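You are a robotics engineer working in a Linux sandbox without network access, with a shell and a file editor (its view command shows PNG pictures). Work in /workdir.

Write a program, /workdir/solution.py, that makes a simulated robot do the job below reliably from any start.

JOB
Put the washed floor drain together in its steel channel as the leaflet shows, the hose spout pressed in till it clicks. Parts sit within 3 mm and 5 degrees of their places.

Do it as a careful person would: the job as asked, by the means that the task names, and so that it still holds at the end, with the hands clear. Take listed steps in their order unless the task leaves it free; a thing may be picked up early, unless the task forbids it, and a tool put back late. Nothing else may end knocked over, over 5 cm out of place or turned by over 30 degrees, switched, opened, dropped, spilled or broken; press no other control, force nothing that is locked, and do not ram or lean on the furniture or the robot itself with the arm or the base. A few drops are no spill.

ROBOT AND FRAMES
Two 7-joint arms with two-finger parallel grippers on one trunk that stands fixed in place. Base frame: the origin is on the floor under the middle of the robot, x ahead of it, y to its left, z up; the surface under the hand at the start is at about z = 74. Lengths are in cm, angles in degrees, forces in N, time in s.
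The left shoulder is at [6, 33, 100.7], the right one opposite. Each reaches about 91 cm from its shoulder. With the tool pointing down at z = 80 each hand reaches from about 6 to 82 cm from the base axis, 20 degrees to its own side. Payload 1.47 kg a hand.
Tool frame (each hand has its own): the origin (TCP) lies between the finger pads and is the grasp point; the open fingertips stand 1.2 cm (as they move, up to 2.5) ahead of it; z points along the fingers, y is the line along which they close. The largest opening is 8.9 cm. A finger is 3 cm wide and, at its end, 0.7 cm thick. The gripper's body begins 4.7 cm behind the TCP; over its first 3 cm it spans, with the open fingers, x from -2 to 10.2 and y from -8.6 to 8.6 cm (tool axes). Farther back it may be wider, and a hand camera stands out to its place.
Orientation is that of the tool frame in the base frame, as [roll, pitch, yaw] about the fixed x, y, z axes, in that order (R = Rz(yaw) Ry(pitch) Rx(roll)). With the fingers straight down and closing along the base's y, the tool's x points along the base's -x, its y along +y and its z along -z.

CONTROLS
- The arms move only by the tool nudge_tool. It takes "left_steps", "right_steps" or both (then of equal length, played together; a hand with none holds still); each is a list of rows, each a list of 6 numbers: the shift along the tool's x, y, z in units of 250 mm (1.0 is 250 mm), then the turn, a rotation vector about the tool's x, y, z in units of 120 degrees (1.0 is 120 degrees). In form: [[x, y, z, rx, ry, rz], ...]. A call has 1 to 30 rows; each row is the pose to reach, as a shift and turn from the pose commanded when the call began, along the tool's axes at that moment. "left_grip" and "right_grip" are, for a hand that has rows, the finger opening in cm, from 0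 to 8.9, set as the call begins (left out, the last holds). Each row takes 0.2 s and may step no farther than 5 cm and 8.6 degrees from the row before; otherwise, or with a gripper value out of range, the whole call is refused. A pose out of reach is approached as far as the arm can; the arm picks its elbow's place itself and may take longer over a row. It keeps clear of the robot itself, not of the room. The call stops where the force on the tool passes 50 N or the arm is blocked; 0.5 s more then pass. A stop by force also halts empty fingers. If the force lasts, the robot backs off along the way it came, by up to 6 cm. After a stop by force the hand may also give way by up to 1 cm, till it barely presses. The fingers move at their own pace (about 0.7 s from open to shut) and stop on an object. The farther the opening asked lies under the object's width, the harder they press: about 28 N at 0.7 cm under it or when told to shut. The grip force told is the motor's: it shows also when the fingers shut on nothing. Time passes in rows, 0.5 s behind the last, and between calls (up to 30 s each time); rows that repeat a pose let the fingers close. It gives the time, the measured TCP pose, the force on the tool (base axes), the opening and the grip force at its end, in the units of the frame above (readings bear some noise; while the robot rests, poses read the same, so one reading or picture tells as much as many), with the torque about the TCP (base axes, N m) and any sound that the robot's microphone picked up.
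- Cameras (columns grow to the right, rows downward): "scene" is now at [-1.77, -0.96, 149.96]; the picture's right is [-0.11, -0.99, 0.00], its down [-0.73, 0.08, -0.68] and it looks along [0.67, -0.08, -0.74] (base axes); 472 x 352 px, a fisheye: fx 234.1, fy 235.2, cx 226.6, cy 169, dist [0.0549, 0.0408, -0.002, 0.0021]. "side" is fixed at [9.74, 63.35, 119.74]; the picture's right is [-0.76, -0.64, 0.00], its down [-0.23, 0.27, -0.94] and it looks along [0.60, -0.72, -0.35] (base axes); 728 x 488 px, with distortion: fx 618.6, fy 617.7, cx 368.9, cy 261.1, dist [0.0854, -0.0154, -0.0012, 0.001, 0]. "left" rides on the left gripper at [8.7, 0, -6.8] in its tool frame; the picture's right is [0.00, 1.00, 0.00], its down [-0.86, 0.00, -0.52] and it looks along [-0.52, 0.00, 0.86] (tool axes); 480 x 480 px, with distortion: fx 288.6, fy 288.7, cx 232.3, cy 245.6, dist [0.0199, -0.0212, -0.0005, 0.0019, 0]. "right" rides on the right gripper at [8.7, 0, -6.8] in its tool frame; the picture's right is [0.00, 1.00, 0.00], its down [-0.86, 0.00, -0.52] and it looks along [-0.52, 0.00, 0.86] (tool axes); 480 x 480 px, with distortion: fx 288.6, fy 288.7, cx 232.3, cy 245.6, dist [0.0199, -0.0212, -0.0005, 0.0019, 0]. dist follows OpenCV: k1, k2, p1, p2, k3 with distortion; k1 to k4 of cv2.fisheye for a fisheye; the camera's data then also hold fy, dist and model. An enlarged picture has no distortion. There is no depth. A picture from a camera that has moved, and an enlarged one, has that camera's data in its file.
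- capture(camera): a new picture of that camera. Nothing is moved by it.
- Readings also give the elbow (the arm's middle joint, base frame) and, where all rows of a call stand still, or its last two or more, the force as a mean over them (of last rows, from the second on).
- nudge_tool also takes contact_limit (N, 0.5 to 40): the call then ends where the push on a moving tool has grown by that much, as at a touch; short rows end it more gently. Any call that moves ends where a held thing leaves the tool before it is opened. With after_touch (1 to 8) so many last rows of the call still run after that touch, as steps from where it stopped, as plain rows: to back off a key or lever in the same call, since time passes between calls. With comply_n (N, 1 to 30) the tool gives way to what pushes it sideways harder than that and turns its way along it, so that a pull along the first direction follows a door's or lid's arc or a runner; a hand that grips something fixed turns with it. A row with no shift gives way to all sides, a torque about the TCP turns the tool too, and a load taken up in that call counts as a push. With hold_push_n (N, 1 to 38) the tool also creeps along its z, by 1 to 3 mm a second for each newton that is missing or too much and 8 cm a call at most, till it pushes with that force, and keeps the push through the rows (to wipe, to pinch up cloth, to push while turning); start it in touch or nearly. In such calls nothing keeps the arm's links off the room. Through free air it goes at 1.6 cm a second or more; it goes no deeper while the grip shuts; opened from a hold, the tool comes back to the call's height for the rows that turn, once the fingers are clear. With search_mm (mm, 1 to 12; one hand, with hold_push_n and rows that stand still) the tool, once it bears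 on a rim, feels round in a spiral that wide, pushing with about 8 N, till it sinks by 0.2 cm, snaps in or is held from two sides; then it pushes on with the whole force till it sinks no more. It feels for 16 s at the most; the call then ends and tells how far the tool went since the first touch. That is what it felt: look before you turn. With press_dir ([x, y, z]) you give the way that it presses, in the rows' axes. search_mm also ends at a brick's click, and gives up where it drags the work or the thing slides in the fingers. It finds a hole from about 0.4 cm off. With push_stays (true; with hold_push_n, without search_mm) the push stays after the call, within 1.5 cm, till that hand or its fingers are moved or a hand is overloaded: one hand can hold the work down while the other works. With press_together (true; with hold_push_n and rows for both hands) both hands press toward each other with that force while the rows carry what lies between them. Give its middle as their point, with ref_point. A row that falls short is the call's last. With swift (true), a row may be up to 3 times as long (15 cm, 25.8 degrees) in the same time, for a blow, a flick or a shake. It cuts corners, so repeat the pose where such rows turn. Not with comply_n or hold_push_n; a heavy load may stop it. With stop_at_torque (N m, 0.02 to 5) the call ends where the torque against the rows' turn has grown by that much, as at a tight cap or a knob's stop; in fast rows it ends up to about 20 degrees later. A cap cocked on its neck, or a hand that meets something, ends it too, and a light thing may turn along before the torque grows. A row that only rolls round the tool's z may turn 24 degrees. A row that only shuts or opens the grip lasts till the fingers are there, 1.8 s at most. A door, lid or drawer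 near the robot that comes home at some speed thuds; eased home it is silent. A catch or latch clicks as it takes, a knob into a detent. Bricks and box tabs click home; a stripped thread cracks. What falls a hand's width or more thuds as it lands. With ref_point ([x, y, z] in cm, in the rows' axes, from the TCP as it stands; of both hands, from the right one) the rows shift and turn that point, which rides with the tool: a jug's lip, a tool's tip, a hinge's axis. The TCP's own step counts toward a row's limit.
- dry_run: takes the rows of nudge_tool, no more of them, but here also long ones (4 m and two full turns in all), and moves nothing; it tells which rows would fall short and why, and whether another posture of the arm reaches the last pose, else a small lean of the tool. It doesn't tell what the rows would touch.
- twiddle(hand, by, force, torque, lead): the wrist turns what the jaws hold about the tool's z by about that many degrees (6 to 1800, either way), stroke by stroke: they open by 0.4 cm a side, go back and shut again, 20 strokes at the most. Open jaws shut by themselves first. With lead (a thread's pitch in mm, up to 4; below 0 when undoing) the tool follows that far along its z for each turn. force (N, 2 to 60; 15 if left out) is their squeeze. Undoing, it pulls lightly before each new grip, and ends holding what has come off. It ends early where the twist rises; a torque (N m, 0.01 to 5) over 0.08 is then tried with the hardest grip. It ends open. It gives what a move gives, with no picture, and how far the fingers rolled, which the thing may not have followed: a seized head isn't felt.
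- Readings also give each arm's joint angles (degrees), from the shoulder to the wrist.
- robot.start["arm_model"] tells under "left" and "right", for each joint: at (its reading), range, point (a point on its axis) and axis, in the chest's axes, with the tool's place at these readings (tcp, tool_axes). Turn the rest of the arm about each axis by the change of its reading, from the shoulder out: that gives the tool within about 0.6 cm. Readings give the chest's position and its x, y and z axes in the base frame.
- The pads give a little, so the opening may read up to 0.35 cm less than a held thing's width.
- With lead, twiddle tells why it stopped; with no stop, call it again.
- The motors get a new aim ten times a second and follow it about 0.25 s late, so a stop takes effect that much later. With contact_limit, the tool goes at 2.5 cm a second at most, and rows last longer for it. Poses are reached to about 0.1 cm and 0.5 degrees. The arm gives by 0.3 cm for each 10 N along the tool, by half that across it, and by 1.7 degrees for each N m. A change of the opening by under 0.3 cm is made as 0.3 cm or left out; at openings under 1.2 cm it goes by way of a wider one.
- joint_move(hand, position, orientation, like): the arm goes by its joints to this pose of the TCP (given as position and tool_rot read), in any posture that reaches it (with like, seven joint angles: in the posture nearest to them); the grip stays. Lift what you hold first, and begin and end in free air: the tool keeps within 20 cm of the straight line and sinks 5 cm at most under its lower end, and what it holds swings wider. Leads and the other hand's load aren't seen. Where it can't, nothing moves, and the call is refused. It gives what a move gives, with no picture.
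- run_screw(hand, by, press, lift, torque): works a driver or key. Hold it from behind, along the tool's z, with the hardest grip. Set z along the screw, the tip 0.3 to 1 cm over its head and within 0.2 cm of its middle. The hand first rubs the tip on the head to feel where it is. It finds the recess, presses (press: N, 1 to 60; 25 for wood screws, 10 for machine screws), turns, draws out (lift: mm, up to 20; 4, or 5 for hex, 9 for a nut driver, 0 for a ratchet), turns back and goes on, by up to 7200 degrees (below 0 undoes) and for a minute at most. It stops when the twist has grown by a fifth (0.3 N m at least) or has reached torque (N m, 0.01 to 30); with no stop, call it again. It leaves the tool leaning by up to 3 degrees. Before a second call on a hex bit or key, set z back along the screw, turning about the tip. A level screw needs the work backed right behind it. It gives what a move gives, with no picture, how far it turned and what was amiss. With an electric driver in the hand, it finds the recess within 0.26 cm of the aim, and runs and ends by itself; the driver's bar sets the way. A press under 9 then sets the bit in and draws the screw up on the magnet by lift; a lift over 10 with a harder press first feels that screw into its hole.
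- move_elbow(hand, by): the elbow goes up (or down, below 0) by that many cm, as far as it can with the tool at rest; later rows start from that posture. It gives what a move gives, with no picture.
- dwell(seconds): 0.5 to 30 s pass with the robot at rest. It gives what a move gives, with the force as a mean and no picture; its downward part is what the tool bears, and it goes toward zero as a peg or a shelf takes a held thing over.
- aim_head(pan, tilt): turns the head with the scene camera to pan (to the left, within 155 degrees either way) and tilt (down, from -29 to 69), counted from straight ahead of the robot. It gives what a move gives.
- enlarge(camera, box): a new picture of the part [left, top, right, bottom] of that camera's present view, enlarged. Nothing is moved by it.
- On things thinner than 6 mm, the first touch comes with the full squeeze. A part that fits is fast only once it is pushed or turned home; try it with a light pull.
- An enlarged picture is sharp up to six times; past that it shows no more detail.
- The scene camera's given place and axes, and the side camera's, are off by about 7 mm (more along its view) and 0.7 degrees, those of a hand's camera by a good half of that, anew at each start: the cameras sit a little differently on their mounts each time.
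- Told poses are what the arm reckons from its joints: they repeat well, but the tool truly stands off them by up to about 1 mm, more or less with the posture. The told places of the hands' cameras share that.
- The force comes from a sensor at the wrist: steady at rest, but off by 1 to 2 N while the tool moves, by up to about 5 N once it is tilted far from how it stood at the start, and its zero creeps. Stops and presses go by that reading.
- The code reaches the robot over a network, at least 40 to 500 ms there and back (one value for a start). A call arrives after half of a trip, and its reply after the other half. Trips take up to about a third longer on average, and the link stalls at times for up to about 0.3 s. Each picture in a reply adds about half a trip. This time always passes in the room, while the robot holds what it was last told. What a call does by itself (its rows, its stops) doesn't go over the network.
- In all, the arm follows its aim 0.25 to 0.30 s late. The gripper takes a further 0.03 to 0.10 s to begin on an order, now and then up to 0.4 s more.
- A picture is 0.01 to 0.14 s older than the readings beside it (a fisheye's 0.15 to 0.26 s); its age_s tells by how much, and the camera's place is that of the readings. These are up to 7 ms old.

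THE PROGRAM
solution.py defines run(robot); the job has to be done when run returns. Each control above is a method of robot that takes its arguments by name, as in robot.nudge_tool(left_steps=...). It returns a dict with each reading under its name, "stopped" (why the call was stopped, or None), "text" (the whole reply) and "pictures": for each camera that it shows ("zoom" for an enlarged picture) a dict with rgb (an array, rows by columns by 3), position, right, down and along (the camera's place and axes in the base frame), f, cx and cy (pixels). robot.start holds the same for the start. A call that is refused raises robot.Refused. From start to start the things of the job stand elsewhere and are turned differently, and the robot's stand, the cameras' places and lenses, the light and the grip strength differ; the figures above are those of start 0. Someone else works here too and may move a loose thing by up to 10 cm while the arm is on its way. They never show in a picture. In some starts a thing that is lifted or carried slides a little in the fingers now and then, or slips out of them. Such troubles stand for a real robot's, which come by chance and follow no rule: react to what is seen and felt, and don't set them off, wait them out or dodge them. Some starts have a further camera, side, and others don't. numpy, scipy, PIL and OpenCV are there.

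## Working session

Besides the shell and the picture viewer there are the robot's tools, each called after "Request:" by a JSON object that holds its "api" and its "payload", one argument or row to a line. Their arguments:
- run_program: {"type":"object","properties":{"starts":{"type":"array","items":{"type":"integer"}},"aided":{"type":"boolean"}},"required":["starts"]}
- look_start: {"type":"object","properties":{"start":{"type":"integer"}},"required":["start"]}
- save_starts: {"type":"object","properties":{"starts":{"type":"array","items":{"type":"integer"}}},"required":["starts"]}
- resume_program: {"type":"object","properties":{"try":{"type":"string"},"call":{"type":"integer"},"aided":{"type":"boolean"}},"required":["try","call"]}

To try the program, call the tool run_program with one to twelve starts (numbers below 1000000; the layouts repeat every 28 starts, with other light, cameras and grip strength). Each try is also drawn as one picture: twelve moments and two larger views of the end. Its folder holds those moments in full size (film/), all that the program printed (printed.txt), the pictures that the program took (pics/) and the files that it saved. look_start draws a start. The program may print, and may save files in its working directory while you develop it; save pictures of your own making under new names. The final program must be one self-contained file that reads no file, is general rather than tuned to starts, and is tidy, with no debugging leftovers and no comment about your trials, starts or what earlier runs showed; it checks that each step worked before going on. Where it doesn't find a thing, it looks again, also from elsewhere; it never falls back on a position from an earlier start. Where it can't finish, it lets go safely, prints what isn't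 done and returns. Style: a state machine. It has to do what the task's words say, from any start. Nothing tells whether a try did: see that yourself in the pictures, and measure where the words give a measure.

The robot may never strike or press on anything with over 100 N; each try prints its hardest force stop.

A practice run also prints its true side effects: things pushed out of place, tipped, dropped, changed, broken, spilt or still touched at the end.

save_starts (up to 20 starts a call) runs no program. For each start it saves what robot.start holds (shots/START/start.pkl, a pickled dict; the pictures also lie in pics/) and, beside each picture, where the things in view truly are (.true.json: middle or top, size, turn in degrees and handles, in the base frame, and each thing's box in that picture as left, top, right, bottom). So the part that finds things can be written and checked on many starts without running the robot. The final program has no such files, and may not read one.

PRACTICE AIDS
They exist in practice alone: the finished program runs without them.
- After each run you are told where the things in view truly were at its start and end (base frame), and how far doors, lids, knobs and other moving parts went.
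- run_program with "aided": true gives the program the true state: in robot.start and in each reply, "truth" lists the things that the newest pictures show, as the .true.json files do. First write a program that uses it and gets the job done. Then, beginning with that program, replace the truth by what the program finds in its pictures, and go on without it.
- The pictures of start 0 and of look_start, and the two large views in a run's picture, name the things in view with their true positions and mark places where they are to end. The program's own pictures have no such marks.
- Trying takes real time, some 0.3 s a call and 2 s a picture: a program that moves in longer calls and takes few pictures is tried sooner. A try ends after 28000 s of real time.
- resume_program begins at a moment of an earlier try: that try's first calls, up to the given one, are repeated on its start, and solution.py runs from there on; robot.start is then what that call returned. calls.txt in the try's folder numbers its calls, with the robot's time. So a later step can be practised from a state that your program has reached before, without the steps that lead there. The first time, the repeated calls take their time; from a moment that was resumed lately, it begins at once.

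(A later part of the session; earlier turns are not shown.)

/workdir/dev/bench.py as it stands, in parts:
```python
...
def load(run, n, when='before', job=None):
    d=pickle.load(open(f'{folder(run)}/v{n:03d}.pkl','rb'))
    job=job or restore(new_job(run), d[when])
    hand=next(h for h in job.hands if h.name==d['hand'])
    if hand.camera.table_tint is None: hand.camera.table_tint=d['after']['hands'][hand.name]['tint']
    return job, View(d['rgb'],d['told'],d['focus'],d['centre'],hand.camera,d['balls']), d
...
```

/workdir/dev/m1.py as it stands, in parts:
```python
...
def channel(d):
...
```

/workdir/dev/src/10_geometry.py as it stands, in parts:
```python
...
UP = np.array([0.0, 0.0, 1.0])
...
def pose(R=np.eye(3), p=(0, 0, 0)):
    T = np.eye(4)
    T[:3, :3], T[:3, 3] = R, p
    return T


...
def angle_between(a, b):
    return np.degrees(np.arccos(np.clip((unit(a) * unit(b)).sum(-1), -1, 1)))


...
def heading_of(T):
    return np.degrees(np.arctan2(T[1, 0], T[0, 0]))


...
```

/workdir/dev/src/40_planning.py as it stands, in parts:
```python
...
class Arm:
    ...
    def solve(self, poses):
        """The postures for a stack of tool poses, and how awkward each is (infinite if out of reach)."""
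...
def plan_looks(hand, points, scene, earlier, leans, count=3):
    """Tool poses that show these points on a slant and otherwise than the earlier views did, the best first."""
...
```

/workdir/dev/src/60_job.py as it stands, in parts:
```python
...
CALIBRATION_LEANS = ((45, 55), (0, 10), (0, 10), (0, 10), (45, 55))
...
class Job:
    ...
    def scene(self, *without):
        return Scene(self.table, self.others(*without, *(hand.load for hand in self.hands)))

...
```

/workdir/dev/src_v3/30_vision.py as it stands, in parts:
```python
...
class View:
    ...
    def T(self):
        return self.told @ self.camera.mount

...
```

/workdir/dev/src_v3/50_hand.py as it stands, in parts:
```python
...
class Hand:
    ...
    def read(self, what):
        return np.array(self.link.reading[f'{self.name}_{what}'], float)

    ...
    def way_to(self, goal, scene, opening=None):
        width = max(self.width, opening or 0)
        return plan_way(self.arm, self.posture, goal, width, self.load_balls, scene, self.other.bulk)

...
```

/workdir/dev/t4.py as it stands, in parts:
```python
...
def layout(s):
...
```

```bash
cd /workdir && sed -n 420,830p dev/src/60_job.py
```

```text
    def picks(self, grips, worth=lambda: np.inf):
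        """The ways to take the part with these grips, as long as they cost less than is worth it."""
        part, scene = self.part, self.scene(self.part)
        routes = [route(scene.climb(part.shape, part.pose), aside) for aside in ways_out(part, self.channel)]
        for grip, hand in product(grips, self.hands if routes else ()):
            if grip.cost >= worth():
                return
            cost, goal, shifts = plan_pick(hand.arm, part, grip, scene, routes, self.effort.picks)
            if grip.cost + cost < worth():
                yield Move(grip.cost + cost, State.PICK, hand, grip, goal, shifts)

    def plan_detour(self, grips, best):
        """The best of these picks that leads on to a new grip, if it is better than best."""
        picks = sorted(self.picks(grips), key=lambda pick: pick.cost)
        for hand in self.hands:
            own = {id(pick.grip): pick for pick in picks if pick.hand is hand}
            takes = self.seating_grips(hand.other) if own else []
            for grip in distinct((pick.grip for pick in own.values()), 6):
                pick = own[id(grip)]
                if pick.cost + 3 < best.cost:
                    best = cheapest([best, replace(pick, cost=pick.cost + self.plan_regrip(hand, grip, takes).cost)])
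        return best

    # ---- states

    def prepare(self):
        for hand in self.hands:
            hand.swing(hand.home)
        return State.SURVEY

    def survey(self):
        for hand in (self.hand, self.hand.other):
            hand.park(self.scene())
        self.channel.pose = None
        self.spot_leaflet()
        self.take_overviews()
        self.spot([self.channel], ROUGHLY_LEVEL)
        if self.channel.pose is None or (self.leaflet.pose is None and self.rounds < 3):
            return State.SURVEY
        return State.CALIBRATE

    def calibrate(self):
        """Learns from several views of the channel how each camera sits on its mount."""
        reference = None
        for hand in (self.hand, self.hand.other):
            self.use(hand)
            views, poses, poor = [], [], []
            while len(views) < len(CALIBRATION_LEANS):
                view = hand.look_at(self.channel.top, self.scene(), views + poor, leans=CALIBRATION_LEANS[len(views)])
                T = self.search_drain(view, ROUGHLY_LEVEL)
                if T is None and len(poor) < 3:
                    poor.append(view)
                elif T is None or (poses and apart(T, poses[0])[0] > 3):
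                    raise Trouble('the channel is not where it was')
                else:
                    views.append(view)
                    poses.append(T)
            T = fit_mount(hand.camera, CHANNEL, views, poses)
            others, spread = self.others(self.channel), (1, 1, 1, 0.005, 0.005, 0.3)
            T, support = fit(CHANNEL, T, views, others, spread, FINE, camera=hand.camera)
            if support < SUPPORTED:
                raise Trouble(f'the {hand.name} camera\'s views do not agree')
            if reference is not None and apart(T, reference)[0] < 0.4:
                hand.bias = hand.bias + reference[:3, 3] - T[:3, 3]
            else:
                reference = T
        self.place_drain(reference)
        self.table, self.calibrated, self.effort = reference[2, 3], True, Effort()
        return State.TAKE_STOCK

    def take_stock(self):
        """Finds what is still loose on the table in overviews; what is missing is looked for once more."""
        loose = [part for part in self.parts if not part.done]
        for part in loose:
            if part.pose is not None and part.middle[2] < self.table + 5:
                part.pose = None
        for _ in range(2):
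            missing = [part for part in loose if part.pose is None]
            if missing:
                if not self.overviews:
                    self.take_overviews()
                self.measure_leaflet()
                self.spot([part for part in missing if part is self.grate], ON_TABLE)
                self.spot([part for part in missing if part is not self.grate], ON_TABLE)
            self.overviews = []
        return State.FIND if self.part else State.NEXT_PART

    def next_part(self):
        waiting = [part for part in self.parts if not part.done]
        if not waiting:
            return State.PUSH_BACK
        self.part, self.effort = waiting[0], Effort(self.link.clicks)
        return State.REVIEW if self.part.shape is GRATE and self.reviews < 3 else State.FIND

    def search(self):
        """Looks for the part in turn around its last place, in the drain, all over the table and under the channel."""
        part, kind, effort, channel = self.part, self.part.kind, self.effort, self.channel.pose
        if part.pose is not None:
            effort.last_seen, part.pose = part.middle, None
        place, effort.searches = ('around', 'drain', 'table', 'under')[effort.searches % 4], effort.searches + 1
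        if place == 'table' or effort.last_seen is None and effort.searches == 1:
            return State.TAKE_STOCK
        if place == 'around' and effort.last_seen is not None:
            below = shift(*effort.last_seen[:2], self.table)
            points = put(below, [(7 + kind.shape.radius) * turn('z', a)[:3, 0] for a in range(0, 360, 20)])
            perches, reach = put(below, [0.45 * kind.shape.radius * UP]), 10
        elif place == 'under':
            points = put(channel, [(x, (-1) ** (effort.searches // 4) * 4.5, 2) for x in range(-14, 15, 2)])
            perches, reach = put(channel, [(x, 0, 2) for x in (-8, 8)]), 8
        else:
            points, height = self.channel.top, 12 if self.grate.done or part is self.grate else 9.3
            perches, reach = put(channel, [(x, 0, height) for x in (-11, -4, 4, 11)]), 5
        middle, others = points.mean(0), self.others(part)
        view = self.use(self.nearest_hand(middle)).look_at(points, self.scene(), effort.poor_views[-3:], margin=8)
        poses = search(kind, view, np.r_[middle[:2], self.table], 18, others)
        if self.ranked(poses, [view])[0][0] < SURE or place == 'drain':
            poses += search_tumbled(kind, view, perches, reach, others, 4 * len(perches))
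        score, T = self.ranked(poses, [view])[0]
        if score < GLIMPSED:
            effort.poor_views.append(view)
            return State.SEARCH
        part.pose = T
        return State.FIND

    def find(self):
        """Looks at the part from two sides, to know where and how it lies."""
        part, kind, effort = self.part, self.part.kind, self.effort
        if part.pose is None:
            return State.SEARCH
        hand, others, middle = self.use(self.nearest_hand(part.middle)), self.others(part), part.middle
        views = [hand.look_at(part.top, self.scene(), effort.poor_views[-2:], margin=4)]
        resting = self.ranked(search(kind, views[0], np.r_[middle[:2], self.table], 4, others, count=2), views)
        tumbled = [(0, None)]
        if resting[0][0] < PLAIN:
            poses = search_tumbled(kind, views[0], [middle], 3, others, 5)
            tumbled = self.ranked(poses + [best_fit(kind.shape, [part.pose], views, others, LOOSE)[0]], views)
        score = max(resting[0][0], tumbled[0][0])
        if score > GLIMPSED:
            part.pose = (resting if resting[0][0] == score else tumbled)[0][1]
            views.append(hand.look_at(part.top, self.scene(), views, margin=4))
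            resting, tumbled = self.refitted(resting, views, LEVEL), self.refitted(tumbled, views, LOOSE)
            score, T = resting if resting[0] > tumbled[0] - 0.08 else tumbled
        if score < SURE:
            effort.false_spots.append(middle)
            effort.poor_views.append(views[0])
            part.pose = part.pose if effort.last_seen is None else None
            return State.SEARCH
        part.pose, effort.searches, effort.last_seen = T, 0, None
        part.seat = min(self.free_seats, key=lambda seat: apart(self.channel.pose @ seat, T) @ (1, 0.02))
        return State.CHECK if self.entered(part) else State.PLAN

    def plan(self):
        """Chooses hand and grip: one that also seats the part if it can be, else one that leads to such a grip."""
        grips, best = self.part.kind.grips, Move()
        for pick in self.picks([grip for grip in grips if grip.final], lambda: best.cost):
            best = cheapest([best, replace(pick, cost=pick.cost + self.plan_seat(pick.hand, pick.grip).cost)])
        if best.cost > 8:
            best = self.plan_detour(grips, cheapest([best, self.plan_room()]))
        if best.cost > 12:
            best = self.plan_detour(self.part.pinches(), best)
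        if np.isinf(best.cost) and self.part is self.grate:
            best = self.plan_draw()
        if np.isinf(best.cost):
            raise Trouble(f'there is no way to take the {self.part.kind.name}')
        self.move = best
        return best.state

    def make_room(self):
        """Pushes the channel off a part that lies too close to it to be taken."""
        self.shove()
        return State.FIND

    def draw_near(self):
        """Draws the grate toward the robot when its collar lies out of reach."""
        hand, start, way = self.use(self.move.hand), self.move.target, self.move.route
        hand.travel(shift(0, 0, HEADROOM + 1.8) @ start, self.scene(), 3)
        if not hand.feel(shift(0, 0, 0.5) @ start, 6, 0.5) or hand.feel(shift(0, 0, -1.6) @ start, 6, 0.15):
            raise Trouble('the grate is not where it was')
        down = (-UP @ hand.pose[:3, :3]).tolist()
        hand.play([hand.pose] * 3 + line(hand.pose, way @ hand.pose, 0.4, 2), hold_push_n=10, press_dir=down)
        self.grate.pose = way @ self.grate.pose
        hand.rise(4)
        return State.FIND

    def pick(self):
        part, grip, hand, effort = self.part, self.move.grip, self.use(self.move.hand), self.effort
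        planned, relative, top = part.pose, inv(part.pose) @ self.move.target, self.move.route[-1]
        aside = top[:3, 3] * (1, 1, 0)
        hand.travel(top @ self.move.target, self.scene(), grip.opening)
        for stop in (aside if aside.any() else 3 * UP, 0 * UP, None):
            view = hand.look(part.middle, part.shape.radius + 1.5)
            part.pose, support = fit(part.shape, part.pose, [view], self.others(part), ON_TABLE)
            if support < SUPPORTED - 0.06 or (apart(part.pose, planned) > (0.8, 8)).any():
                part.pose = planned
                effort.picks.append(self.move.target)
                raise Lost(f'the {part.kind.name} is not where it was')
            if stop is not None and not hand.feel(shift(stop) @ part.pose @ relative, 6, 0.5 if stop.any() else 0.3):
                effort.picks.append(self.move.target)
                raise Trouble('the fingers met something')
        hand.trim(part.pose @ relative)
        effort.picks.append(self.move.target)
        effort.clicks, effort.troubles_in_hand, effort.presses = self.link.clicks, 0, 0
        part.pose = part.swivelled(grip.swivel)
        hand.take(part, grip)
        for way in [aside + 0.3 * UP] * int(aside.any()) + [2 * UP]:
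            if not hand.feel(shift(way) @ hand.pose, 12, 0.4):
                hand.release(grip.opening)
                raise Trouble(f'the {part.kind.name} is caught')
        hand.rise(top[2, 3] - 2)
        return State.INSPECT

    def inspect(self):
        """Looks at the part in the fingers and decides how it goes on from there."""
        hand, part = self.hand, self.part
        self.measure_load(hand, [hand.look(part.middle, part.shape.radius + 1.5)])
        self.move = self.plan_seat(hand, hand.grip)
        if np.isinf(self.move.cost):
            self.move = self.plan_regrip(hand, hand.grip, self.seating_grips(hand.other))
        if np.isinf(self.move.cost):
            raise Trouble(f'there is no way on with the {part.kind.name}')
        return self.move.state

    def hand_over(self):
        part, grip, giver, taker = self.part, self.move.grip, self.use(self.hand), self.hand.other
        giver.travel(self.move.target @ giver.grip.pose, self.scene())
        taker.travel(part.pose @ grip.pose @ shift(0, 0, -STANDOFF), self.scene(), grip.opening)
        for back in (3, 0):
            self.measure_load(giver, [hand.look(part.middle, part.shape.radius + 1.5) for hand in self.hands])
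            if (apart(part.pose, self.move.target) > (1, 10)).any():
                raise Trouble(f'the {part.kind.name} has slid in the fingers')
            if not taker.feel(part.pose @ grip.pose @ shift(0, 0, -back), 5, 0.3):
                raise Trouble('the hands met')
        taker.trim(part.pose @ grip.pose)
        taker.take(part, grip)
        self.hand = taker
        giver.release(giver.grip.opening)
        giver.move(giver.pose @ shift(0, 0, -STANDOFF))
        giver.park(self.scene())
        return State.INSPECT

    def put_down(self):
        hand, place = self.use(self.hand), self.move.target
        hand.travel(shift(0, 0, HEADROOM + 1.8) @ place @ hand.grip.pose, self.scene())
        if hand.feel(shift(0, 0, 1) @ place @ hand.grip.pose, 5, 0.5):
            hand.feel(shift(0, 0, -0.2) @ place @ hand.grip.pose, 4, 0.15)
        self.effort.picks.clear()
        self.leave(HEADROOM + 1.8)
        return State.FIND

    def seat(self):
        part, kind, hand = self.part, self.part.kind, self.use(self.hand)

        def goal(height, nudge=(0, 0)):
            return self.channel.pose @ shift(*nudge, height) @ part.seat @ hand.grip.pose

        def height():
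            return part.pose[2, 3] - (self.channel.pose @ part.seat)[2, 3]

        part.seat = self.move.target
        climb = self.scene().climb(kind.shape, self.channel.pose @ part.seat)
        if kind.shape is GRATE:
            self.uncover_drain()
        hand.travel(goal(climb), self.scene())
        if kind.shape is not GRATE:
            self.measure_drain([hand.look()])
        for nudge in NUDGES:
            for above, force in ((kind.mouth + 0.6, 5), (kind.mouth + 0.6, None)):
                self.measure_load(hand, [hand.look(part.middle, kind.shape.radius + 1.5)])
                if (apart(hand.pose, goal(height())) > (1.2, 5)).any():
                    hand.rise(climb - height())
                    return State.INSPECT
                if not force:
                    hand.trim(goal(above, nudge))
                elif not hand.feel(goal(above, nudge), force, 0.4):
                    raise Trouble(f'the {kind.name} met something on its way down')
            for force in (4.5, 11):
                free = hand.feel(goal(kind.entry - (0.15 if kind.entry else 0.7), nudge), force, 0.15)
                if free and not kind.entry and height() < -0.4:
                    raise Trouble(f'nothing bears the {kind.name}')
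                if height() < kind.entry + 0.3:
                    self.leave(climb)
                    return State.CHECK
            hand.rise(kind.mouth + 0.6 - height())
        self.effort.refusing_seats.append(part.seat)
        raise Trouble(f'the {kind.name} does not go in')

    def uncover_drain(self):
        """Lets the free hand measure the channel, which the held grate hides from the other."""
        hand = self.hand
        if beside(put(inv(self.channel.pose) @ self.part.pose, GRATE.sparse)) < 0:
            hand.travel(shift(0, 20 * hand.arm.side, 0) @ hand.pose, self.scene())
        self.locate_drain(hand.other)
        hand.other.park(self.scene())

    def check(self):
        """Measures the part against its place, from two sides."""
        part, kind, hand, effort, views = self.part, self.part.kind, self.hand, self.effort, []
        for _ in range(2):
            views.append(hand.look_at(part.top, self.scene(), effort.poor_views[-2:] + views, margin=5))
        self.measure_drain(views, SUPPORTED - 0.12)
        seat = self.channel.pose @ part.seat
        guesses = seat, part.pose, shift(0, 0, kind.mouth) @ seat
        T, support = best_fit(kind.shape, guesses, views, self.others(part), LOOSE)
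        if support < SUPPORTED:
            effort.poor_views += views
            raise Trouble(f'the {kind.name} does not show in its place')
        part.pose = T
        off, angle = self.misfit(part)
        snug = self.clicked if kind.clicks else off[2] < 0.1 and angle < 1.5
        if norm(off) < 0.26 and angle < 3.5 and (snug or not kind.pusher or effort.presses >= 2):
            part.done = True
            print(f'The {kind.name} sits within {10 * norm(off):.1f} mm and {angle:.1f} degrees of its place.')
            return State.NEXT_PART
        return State.PRESS if kind.pusher and self.entered(part) and effort.presses < len(PUSHES) else State.PLAN

    def press(self):
        """Pushes the part home with both fingertips, harder each time."""
        part, kind, scene = self.part, self.part.kind, self.scene(self.part)
        opening, height = kind.pusher
        places, moves = self.channel.pose @ part.seat @ kind.spins, []
        for hand, lean in product(self.hands, (0, 10, 20)):
            tips = Grip(shift(0, 0, height) @ fingertips(0, lean, opening), opening)
            cost, i = plan_release(hand.arm, tips, places, scene, 7)
            if i is not None:
                cost += lean / 5 + (hand is not self.hand)
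                moves.append(Move(cost, State.PRESS, hand, tips, places[i] @ tips.pose))
        if not moves:
            raise Trouble(f'the {kind.name} cannot be reached to press it')
        hand, home = self.use(cheapest(moves).hand), cheapest(moves).target
        relative, above = inv(self.channel.pose) @ home, max(self.misfit(part)[0][2], 0) + 0.7
        hand.travel(shift(0, 0, 7.5) @ home, self.scene(), opening)
        self.measure_drain([hand.look()])
        home = self.channel.pose @ relative
        hand.feel(shift(0, 0, above) @ home, 5, 0.4)
        for force in PUSHES[self.effort.presses:]:
            if hand.asked != opening:
                hand.set_fingers(opening)
            hand.trim(shift(0, 0, above) @ home)
            hand.feel(shift(0, 0, -0.3 - GIVE * force) @ home, force, 0.18)
            hand.release(opening + LOOSENING)
            hand.move(shift(0, 0, above) @ home)
            if self.clicked or not kind.clicks:
                break
        self.effort.presses += 1
        hand.rise(7)
        part.pose = self.channel.pose @ part.seat
        return State.CHECK

    def review(self):
        """Before the grate hides them: are the basket and the combs still in their places?"""
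        self.reviews += 1
        views = self.locate_drain(self.hand)
        for part in self.drain[1:]:
            if not part.kind.pusher:
                part.pose, support = fit(part.shape, part.pose, views, self.others(part), LOOSE)
                off, angle = self.misfit(part)
                part.done = support > SUPPORTED - 0.06 and norm(off) < 0.28 and angle < 4.5
        return State.FIND if all(part.done for part in self.parts[:self.parts.index(self.part)]) else State.NEXT_PART

    def push_back(self):
        """Brings the channel back to its place if it had to be pushed far."""
        if norm(self.shoved) <= ASTRAY:
            return State.FINISH
        self.move = self.plan_shove(lambda way: norm(self.shoved) - norm(self.shoved + way), self.others(*self.drain))
        if np.isinf(self.move.cost):
            raise Trouble('the channel cannot be pushed back')
        self.shove()
        return State.PUSH_BACK

    def recover(self):
        """Gets the hands clear and looks afresh; a part that gives trouble in the fingers is laid down."""
        holder, effort = next((hand for hand in self.hands if hand.load), None), self.effort
        if not self.calibrated:
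            return State.SURVEY
        if self.lost and self.part.pose is not None:
            effort.last_seen, effort.searches, self.part.pose = self.part.middle, 0, None
        for hand in self.hands:
            hand.back_off(self.scene())
        self.hand = holder or self.hand
        self.locate_drain(self.use(self.hand))
        self.lost, effort.troubles = False, effort.troubles + 1
        if holder:
            effort.troubles_in_hand += 1
            self.move = self.plan_put_down(holder, holder.grip) if effort.troubles_in_hand % 3 == 0 else Move()
            return self.move.state if np.isfinite(self.move.cost) else State.INSPECT
        return State.FIND if self.part and effort.troubles % 3 else State.TAKE_STOCK

    def let_go(self):
        """Lays down whatever is held."""
        for hand in self.hands:
            if hand.load:
                self.hand, self.move = hand, self.plan_put_down(hand, hand.grip)
                if np.isfinite(self.move.cost):
                    self.put_down()
        return State.FINISH

    def finish(self):
        for hand in (self.hand, self.hand.other):
            hand.park(self.scene())
        return State.END


def run(robot):
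    Job(robot).run()
```

```bash
cd /workdir && ls runs | tail -30; ls runs/036_start19 runs/036_start19/pics | head -40; head -60 runs/036_start19/calls.txt | cut -c1-220; head -8 runs/036_start19/printed.txt; cat dev/t4.py; cat dev/bench.py; cat dev/build.sh
```

```text
029_start39
029_start40
029_start41
029_start56
029_start57
029_start58
029_start60
030_start56
031_start59
031_start61
031_start62
031_start63
031_start64
031_start67
032_start64
033_start67
034_start67
035_start41
036_start14
036_start15
036_start16
036_start17
036_start18
036_start19
036_start20
036_start21
036_start22
036_start23
036_start24
036_start25
runs/036_start19:
calls.txt
film
film.png
pics
printed.txt
solution.py

runs/036_start19/pics:
000_left.json
000_left.png
000_right.json
000_right.png
000_scene.json
000_scene.png
000_side.json
000_side.png
007_zoom.json
007_zoom.png
013_zoom.json
013_zoom.png
023_zoom.json
023_zoom.png
027_zoom.json
027_zoom.png
031_zoom.json
031_zoom.png
035_zoom.json
035_zoom.png
040_zoom.json
040_zoom.png
044_zoom.json
044_zoom.png
051_zoom.json
051_zoom.png
058_zoom.json
058_zoom.png
060_zoom.json
060_zoom.png
065_zoom.json
1 2.8 s joint_move
2 3.9 s dwell
3 8.2 s joint_move
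4 9.4 s dwell
5 10.6 s aim_head
6 10.8 s enlarge
7 13.8 s nudge_tool
8 15.1 s move_elbow
9 17.1 s nudge_tool
10 18.2 s move_elbow
11 18.4 s enlarge
12 20.5 s nudge_tool
13 22.6 s nudge_tool
14 23.8 s move_elbow
15 25.9 s nudge_tool
16 27.2 s move_elbow
17 29.3 s nudge_tool
18 30.4 s move_elbow
19 30.5 s enlarge
20 36.2 s nudge_tool
21 37.4 s move_elbow
22 37.5 s enlarge
23 41.5 s nudge_tool
24 43.5 s nudge_tool
25 43.7 s enlarge
26 48.8 s nudge_tool
27 51.6 s nudge_tool
28 51.8 s enlarge
29 56.0 s nudge_tool
30 57.3 s move_elbow
31 59.5 s nudge_tool
32 59.7 s enlarge
33 64.4 s nudge_tool
34 65.5 s move_elbow
35 65.6 s enlarge
36 70.3 s nudge_tool
37 72.5 s nudge_tool
38 75.7 s nudge_tool
39 78.3 s nudge_tool
40 78.4 s enlarge
41 83.1 s nudge_tool
42 85.8 s nudge_tool
43 86.9 s move_elbow
44 88.2 s aim_head
45 88.3 s enlarge
46 92.5 s nudge_tool
47 92.6 s enlarge
48 95.5 s nudge_tool
49 98.4 s nudge_tool
50 99.8 s move_elbow
51 99.9 s enlarge
52 106.5 s nudge_tool
53 106.6 s enlarge
54 111.0 s nudge_tool
55 113.5 s nudge_tool
56 113.6 s enlarge
57 118.1 s nudge_tool
58 121.0 s nudge_tool
59 123.6 s nudge_tool
60 126.3 s nudge_tool
CALIBRATE: the left hand finds no place to look from
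CALIBRATE: the left hand finds no place to look from
CALIBRATE: the left hand finds no place to look from
CALIBRATE: the left hand finds no place to look from
CALIBRATE: the left hand finds no place to look from
CALIBRATE: the left hand finds no place to look from
CALIBRATE: the left hand finds no place to look from
CALIBRATE: the left hand finds no place to look from
import glob
for f in sorted(glob.glob('/workdir/dev/src/*.py')): exec(open(f).read())
import pickle, time, sys, json
from types import SimpleNamespace as NS
np.set_printoptions(precision=2,suppress=True,linewidth=170)
NAMES={'floor drain leaflet':'leaflet','drain channel':'channel','drain seal':'seal','drain grate':'grate'}
def layout(s):
    st=pickle.load(open(f'/workdir/shots/{s}/start.pkl','rb')); T={}
    for f in glob.glob(f'/workdir/shots/{s}/pics/*.true.json'):
        for t in json.load(open(f))['things']: T[(t['name'],tuple(t['centre']))]=t
    for f in glob.glob(f'/workdir/runs/006_start{s}/log.pkl'):
        for e in pickle.load(open(f,'rb')):
            for t in e['truth']:
                if 'leaf' in t['name']: T[('l',0)]=t
    job=Job(NS(start=st))
    for t in T.values():
        k=KINDS[NAMES.get(t['name'],t['name'])]
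        if k.name=='leaflet': P=shift(t['centre'][0]-9.65+6.7,t['centre'][1],74)@k.resting(-63,t['yaw']+90)
        else: P=shift(*t['centre'][:2],74)@k.resting(t['tilt'],t['yaw'])
        free=[x for x in (job.leaflet,job.channel,*job.parts) if x.kind is k and x.pose is None]
        if free: free[0].pose=P
    return job
def describe(job):
    t0=time.time()
    try: job.plan()
    except Trouble: return 'NONE %.0fs'%(time.time()-t0),None
    m=job.move
    if m.state is State.MAKE_ROOM:
        was=job.channel.pose; way=unit(m.route[:3,3]); job.shoved+=way*SHOVE; job.place_drain(shift(way*3.4)@was)
        text,on=describe(job); return 'SHOVE '+text,on
    on=job.plan_seat(m.hand,m.grip)
    if np.isinf(on.cost): on=job.plan_regrip(m.hand,m.grip,job.seating_grips(m.hand.other))
    return '%s %.1f l%d w%.1f t%.1f %s %.0fs'%(m.hand.name[0],m.cost,angle_between(m.target[:3,2],-UP)+.5,m.grip.width,put(m.grip.pose,(0,0,fingertip(m.grip.width)))[2],'' if on.state is State.SEAT else on.state.name,time.time()-t0),on
if __name__=='__main__':
  print({n:len(k.grips) for n,k in KINDS.items()})
  for s in sys.argv[1:]:
    job=layout(s); line='%2s'%s
    for p in job.parts:
        job.part=p; text,on=describe(job); line+=' | %s %s'%(p.kind.name[-4:],text)
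        p.seat=on.target if on and on.state is State.SEAT else p.kind.seats[0]
        p.pose=job.channel.pose@p.seat; p.done=True
    print(line,flush=True)
import glob
for f in sorted(glob.glob('/workdir/dev/src/*.py')): exec(open(f).read())
import pickle, time, sys, json
from types import SimpleNamespace as NS
np.set_printoptions(precision=2,suppress=True,linewidth=170)
NAMES={'floor drain leaflet':'leaflet','drain channel':'channel','drain seal':'seal','drain grate':'grate'}
def folder(run): return glob.glob(f'/workdir/runs/{run}*')[0]
def restore(job, snap):
    for t, (_, t.pose, t.seat, t.done) in zip((job.leaflet, job.channel, *job.parts), snap['things']): pass
    job.table, job.calibrated, job.rounds = snap['table'], snap['calibrated'], 1
    job.part = None if snap['part'] is None else job.parts[snap['part']]
    for h in job.hands:
        d = snap['hands'][h.name]
        h.camera.mount, h.camera.table_tint, h.bias, h.asked = d['mount'], d['tint'], d['bias'], d['asked']
        h.load, h.grip = job.part if d['load'] else None, d['grip'] and Grip(*d['grip'])
        T = d['pose']
        job.link.reading.update({h.name+'_position': T[:3,3]-h.bias, h.name+'_tool_rot': Rotation.from_matrix(T[:3,:3]).as_euler('xyz',degrees=True), h.name+'_joint angles': d['q'], h.name+'_width': d['grip'][1] if d['load'] else d['asked']})
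        if h.name == snap['hand']: job.hand = h
    return job
def new_job(run): return Job(NS(start=pickle.load(open(folder(run)+'/start.pkl','rb'))))
def snap(run, name): return restore(new_job(run), pickle.load(open(glob.glob(f'{folder(run)}/s{name}*.pkl')[0],'rb')))
def load(run, n, when='before', job=None):
    d=pickle.load(open(f'{folder(run)}/v{n:03d}.pkl','rb'))
    job=job or restore(new_job(run), d[when])
    hand=next(h for h in job.hands if h.name==d['hand'])
    if hand.camera.table_tint is None: hand.camera.table_tint=d['after']['hands'][hand.name]['tint']
    return job, View(d['rgb'],d['told'],d['focus'],d['centre'],hand.camera,d['balls']), d
def truth(d, name): return [x for x in d['truth'] or [] if NAMES.get(x['name'],x['name'])==name]
def draw(view, items, name=None, k=1):
    img=cv2.resize(view.rgb,None,fx=k,fy=k,interpolation=cv2.INTER_CUBIC)
    for (shape,T),c in zip(items,[(255,0,0),(0,255,255),(255,0,255),(0,255,0),(255,255,0)]*9):
        for u,v in view.outline(shape,T,())[1]: img[int((v+.5)*k),int((u+.5)*k)]=c
    if name: cv2.imwrite(name,img[...,::-1])
    return img
#!/bin/sh
# build.sh final | dev [extra.py]
cd /workdir
cat dev/src/*.py > /tmp/solution.py
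[ "$1" = dev ] && cat dev/debug_tail.py $2 >> /tmp/solution.py
cp /tmp/solution.py solution.py
python -m pyflakes solution.py 2>/dev/null | head; python -c "import ast;ast.parse(open('solution.py').read())"; wc -l solution.py
```

Request:
{"api": "save_starts", "payload": {
  "starts": [14,15,16,17,18,19,20,21,22,23,24,25]
}}

```text
shots/14: start.pkl, pics/000_scene.true.json, pics/000_right.true.json, pics/000_left.true.json, pics/000_side.true.json
shots/15: start.pkl, pics/000_scene.true.json, pics/000_right.true.json, pics/000_left.true.json, pics/000_side.true.json
shots/16: start.pkl, pics/000_scene.true.json, pics/000_right.true.json, pics/000_left.true.json, pics/000_side.true.json
shots/17: start.pkl, pics/000_scene.true.json, pics/000_right.true.json, pics/000_left.true.json, pics/000_side.true.json
shots/18: start.pkl, pics/000_scene.true.json, pics/000_right.true.json, pics/000_left.true.json, pics/000_side.true.json
shots/19: start.pkl, pics/000_scene.true.json, pics/000_right.true.json, pics/000_left.true.json, pics/000_side.true.json
shots/20: start.pkl, pics/000_scene.true.json, pics/000_right.true.json, pics/000_left.true.json, pics/000_side.true.json
shots/21: start.pkl, pics/000_scene.true.json, pics/000_right.true.json, pics/000_left.true.json, pics/000_side.true.json
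shots/22: start.pkl, pics/000_scene.true.json, pics/000_right.true.json, pics/000_left.true.json, pics/000_side.true.json
shots/23: start.pkl, pics/000_scene.true.json, pics/000_right.true.json, pics/000_left.true.json, pics/000_side.true.json
shots/24: start.pkl, pics/000_scene.true.json, pics/000_right.true.json, pics/000_left.true.json, pics/000_side.true.json
shots/25: start.pkl, pics/000_scene.true.json, pics/000_right.true.json, pics/000_left.true.json, pics/000_side.true.json
```

```bash
cd /workdir; cat > dev/t9.py <<'EOF'
exec(open('/workdir/dev/t4.py').read().split("if __name__")[0])
for s in sys.argv[1:]:
    job=layout(s)
    print(s,'channel',job.channel.pose[:3,3],heading_of(job.channel.pose),'leaflet',None if job.leaflet.pose is None else job.leaflet.pose[:3,3])
    for p in job.parts: print('   ',p.kind.name,None if p.pose is None else p.middle)
    def place(h,T):
        q=h.arm.solve(T[None])[0][0]
        job.link.reading.update({h.name+'_position':T[:3,3],h.name+'_tool_rot':Rotation.from_matrix(T[:3,:3]).as_euler('xyz',degrees=True),h.name+'_joint angles':q})
    for h in job.hands: place(h,h.home)
    for h in job.hands:
        earlier=[]
        for leans in CALIBRATION_LEANS:
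            goals=plan_looks(h,job.channel.top,job.scene(),earlier,leans)
            ok=[h.way_to(g,job.scene()) is not None for g in goals]
            print(h.name,leans,len(goals),ok,[ (g[:3,3].round(0), round(angle_between(g[:3,2],-UP))) for g in goals[:1]])
            if goals:
                place(h,goals[0]); T=goals[0]@h.lens_pose; earlier.append(NS(eye=T[:3,3],T=T))
        place(h,h.home)
EOF
python dev/t9.py 19 22 24
```

```text
19 channel [ 66.5 -10.3  74. ] 122.0 leaflet None
    seal [89.   8.9 75.2]
    odour trap [53.1  34.4  76.63]
    dip tube [73.  10.1 76.4]
    hair basket [70.4  23.2  75.35]
    hair comb [ 67.1  -32.5   75.12]
    hair comb [ 59.2  -48.    75.12]
    grate [ 90.2 -44.2  75. ]
    hose spout [ 69.5  -44.7   75.81]
left (45, 55) 3 [True, True, True] [(array([ 62.,   6., 101.]), 45)]
left (0, 10) 0 [] []
left (0, 10) 0 [] []
left (0, 10) 0 [] []
left (45, 55) 3 [True, True, True] [(array([ 50., -15., 101.]), 45)]
right (45, 55) 3 [True, True, True] [(array([ 58., -26., 101.]), 45)]
right (0, 10) 3 [True, True, True] [(array([ 61.,  -5., 105.]), 0)]
right (0, 10) 3 [True, True, True] [(array([ 71., -11., 106.]), 10)]
right (0, 10) 3 [True, True, True] [(array([ 67., -18., 105.]), 0)]
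right (45, 55) 3 [True, True, True] [(array([ 54.,   2., 101.]), 45)]
22 channel [61.1 10.8 74. ] 4.0 leaflet None
    seal [61.  25.4 75.2]
    odour trap [62.4  40.4  76.63]
    dip tube [52.2 40.9 76.4]
    hair basket [78.2  27.7  75.35]
    hair comb [ 59.6  -12.7   75.12]
    hair comb [ 48.5  -37.9   75.12]
    grate [ 80.5 -30.8  75. ]
    hose spout [ 55.3  -26.1   75.81]
left (45, 55) 3 [True, True, True] [(array([ 56.,  28., 101.]), 45)]
left (0, 10) 3 [True, True, True] [(array([ 54.,   7., 105.]), 0)]
left (0, 10) 3 [True, True, True] [(array([ 64.,  10., 106.]), 10)]
left (0, 10) 3 [True, True, True] [(array([ 64.,  17., 105.]), 0)]
left (45, 55) 3 [True, True, True] [(array([ 52.,  -4., 101.]), 45)]
right (45, 55) 3 [True, True, True] [(array([ 56.,  -6., 101.]), 45)]
right (0, 10) 3 [True, True, True] [(array([ 53.,  11., 105.]), 0)]
right (0, 10) 3 [True, True, True] [(array([ 53.,  11., 105.]), 0)]
right (0, 10) 3 [True, True, True] [(array([ 59.,   4., 105.]), 0)]
right (45, 55) 3 [True, True, True] [(array([43., 21., 97.]), 55)]
24 channel [62.6  6.9 74. ] 95.0 leaflet None
    seal [68.1 29.5 75.2]
    odour trap [75.3  45.2  76.63]
    dip tube [43.  33.1 76.4]
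    hair basket [77.7  10.7  75.35]
    hair comb [ 61.5  -21.    75.12]
    hair comb [ 63.   -40.    75.12]
    grate [ 78.9 -24.4  75. ]
    hose spout [ 52.6  -33.5   75.81]
left (45, 55) 3 [True, True, True] [(array([ 58.,  24., 101.]), 45)]
left (0, 10) 3 [True, True, True] [(array([ 56.,   3., 105.]), 0)]
left (0, 10) 3 [True, True, True] [(array([ 66.,   6., 106.]), 10)]
left (0, 10) 3 [True, True, True] [(array([ 64.,  14., 105.]), 0)]
left (45, 55) 3 [True, True, True] [(array([ 50.,  -6., 101.]), 45)]
right (45, 55) 3 [True, True, True] [(array([ 58., -11., 101.]), 45)]
right (0, 10) 3 [True, True, True] [(array([ 55.,   6., 105.]), 0)]
right (0, 10) 3 [True, True, True] [(array([ 57.,   7., 108.]), 10)]
right (0, 10) 3 [True, True, True] [(array([ 61.,  -1., 105.]), 0)]
right (45, 55) 3 [True, True, True] [(array([45., 17., 97.]), 55)]
```

View /workdir/runs/036_start19/film.png

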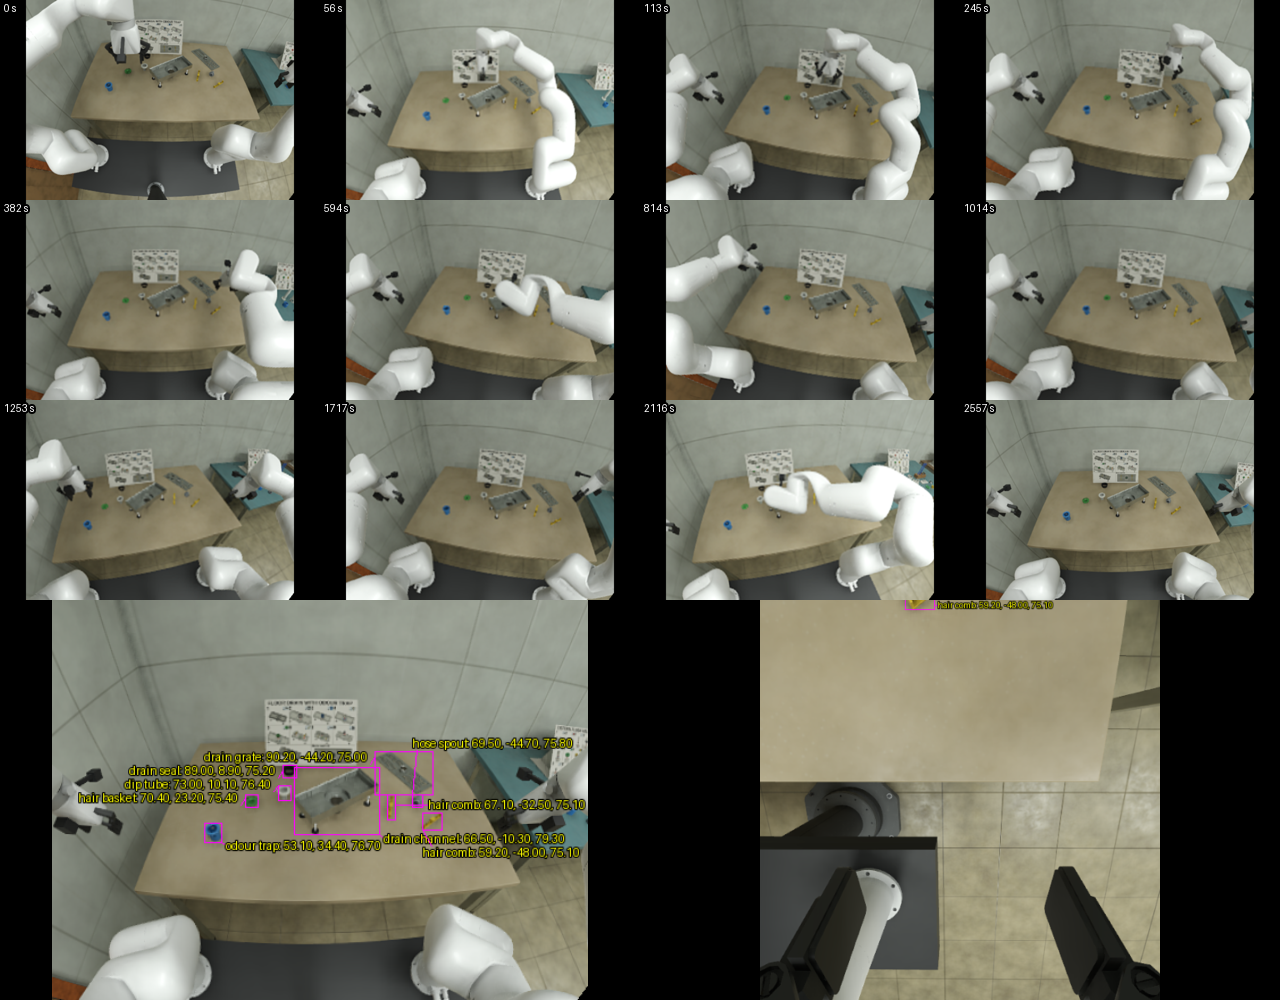

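```bash
cd /workdir && (time python dev/t4.py 19 14 15 16) 2>&1 | cut -c1-420; python - <<'EOF'
import json,glob,numpy as np
for s in list(range(26)):
    T={}
    for f in glob.glob(f'/workdir/shots/{s}/pics/*.true.json'):
        for t in json.load(open(f))['things']: T[(t['name'],tuple(t['centre']))]=t
    out=[]
    for (n,c),t in T.items():
        r=min(np.hypot(c[0]-6,c[1]-33),np.hypot(c[0]-6,c[1]+33))
        if r>76 or 'leaf' in n or 'channel' in n: out.append('%s %s r%.0f'%(n[-7:],[round(x) for x in c[:2]],r))
    print(s,' | '.join(out))
EOF
```

```text
{'leaflet': 0, 'channel': 0, 'seal': 263, 'odour trap': 1385, 'dip tube': 1076, 'hair basket': 843, 'hair comb': 3511, 'grate': 1208, 'hose spout': 191}
19 | seal NONE 3s | trap l 1.6 l15 w5.4 t4.5  5s | tube l 1.0 l15 w5.2 t4.0  2s | sket l 1.2 l15 w5.4 t0.7  3s | comb r 1.6 l8 w1.4 t0.8  1s | comb r 0.2 l0 w1.4 t0.7  0s | rate r 4.5 l38 w4.0 t1.6  2s | pout r 6.5 l1 w4.2 t1.9 HAND_OVER 3s
14 | seal r 1.0 l8 w1.4 t1.2  5s | trap l 0.5 l0 w5.4 t4.2  1s | tube l 0.6 l8 w5.2 t3.8  1s | sket l 0.5 l0 w5.4 t0.4  0s | comb r 0.2 l0 w1.4 t0.7  0s | comb l 1.2 l15 w1.4 t1.0  1s | rate r 1.8 l22 w4.0 t1.2  2s | pout r 5.6 l1 w4.2 t1.9 HAND_OVER 3s
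15 | seal l 0.4 l0 w1.4 t0.9  1s | trap l 0.4 l0 w5.4 t4.2  1s | tube l 0.6 l0 w5.2 t3.8  2s | sket l 0.4 l0 w5.4 t0.4  0s | comb l 0.2 l0 w1.4 t0.7  0s | comb l 0.6 l8 w1.4 t0.7  0s | rate r 0.4 l0 w4.0 t0.7  0s | pout r 5.4 l2 w4.2 t1.9 HAND_OVER 4s
16 | seal l 0.7 l8 w1.4 t1.2  4s | trap l 0.6 l8 w5.4 t4.5  2s | tube l 0.4 l0 w5.2 t3.8  1s | sket l 2.1 l22 w5.4 t1.0  2s | comb r 0.6 l0 w1.4 t0.7  0s | comb r 2.5 l22 w1.4 t1.1  2s | rate r 1.4 l22 w4.0 t1.2  1s | pout r 5.6 l1 w4.2 t1.9 HAND_OVER 5s

real	1m2.414s
user	1m1.207s
sys	0m0.164s
0 channel [55, 0] r59 | n grate [90, -29] r84
1 channel [51, -2] r55 | n grate [86, -40] r80
2 channel [49, 14] r47 | ir comb [77, 0] r78 | n grate [89, -10] r86
3 channel [54, 5] r55
4 channel [51, -9] r51 | ir comb [79, -1] r79
5 channel [50, 11] r49 | n grate [88, -31] r82
6 channel [49, 12] r48
7 channel [62, 4] r63 | n grate [83, -30] r77
8 channel [64, -6] r64 | n grate [84, -37] r78
9 channel [53, 16] r50 | n grate [83, -18] r78
10 channel [49, 11] r49 | n grate [86, -24] r80
11 channel [59, 3] r61 |  basket [77, 0] r78
12 channel [62, -5] r63 | n grate [86, -45] r81
13 channel [53, -3] r56 | in seal [80, 2] r80 | n grate [88, -36] r82
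14 channel [63, 13] r60 | n grate [85, -24] r80
15 channel [44, -1] r49
16 channel [65, 8] r64 |  basket [81, 12] r78 | n grate [80, -12] r77
17 channel [57, 0] r60
18 channel [50, -2] r54
19 channel [66, -10] r65 | in seal [89, 9] r86 | n grate [90, -44] r85
20 channel [51, -1] r55 | ur trap [85, 30] r79
21 channel [48, -10] r49 | n grate [82, -31] r76
22 channel [61, 11] r59
23 channel [54, 2] r57 | ur trap [86, 33] r80 | n grate [89, -35] r83
24 channel [63, 7] r62
25 channel [50, 8] r50 | n grate [84, -23] r78
```

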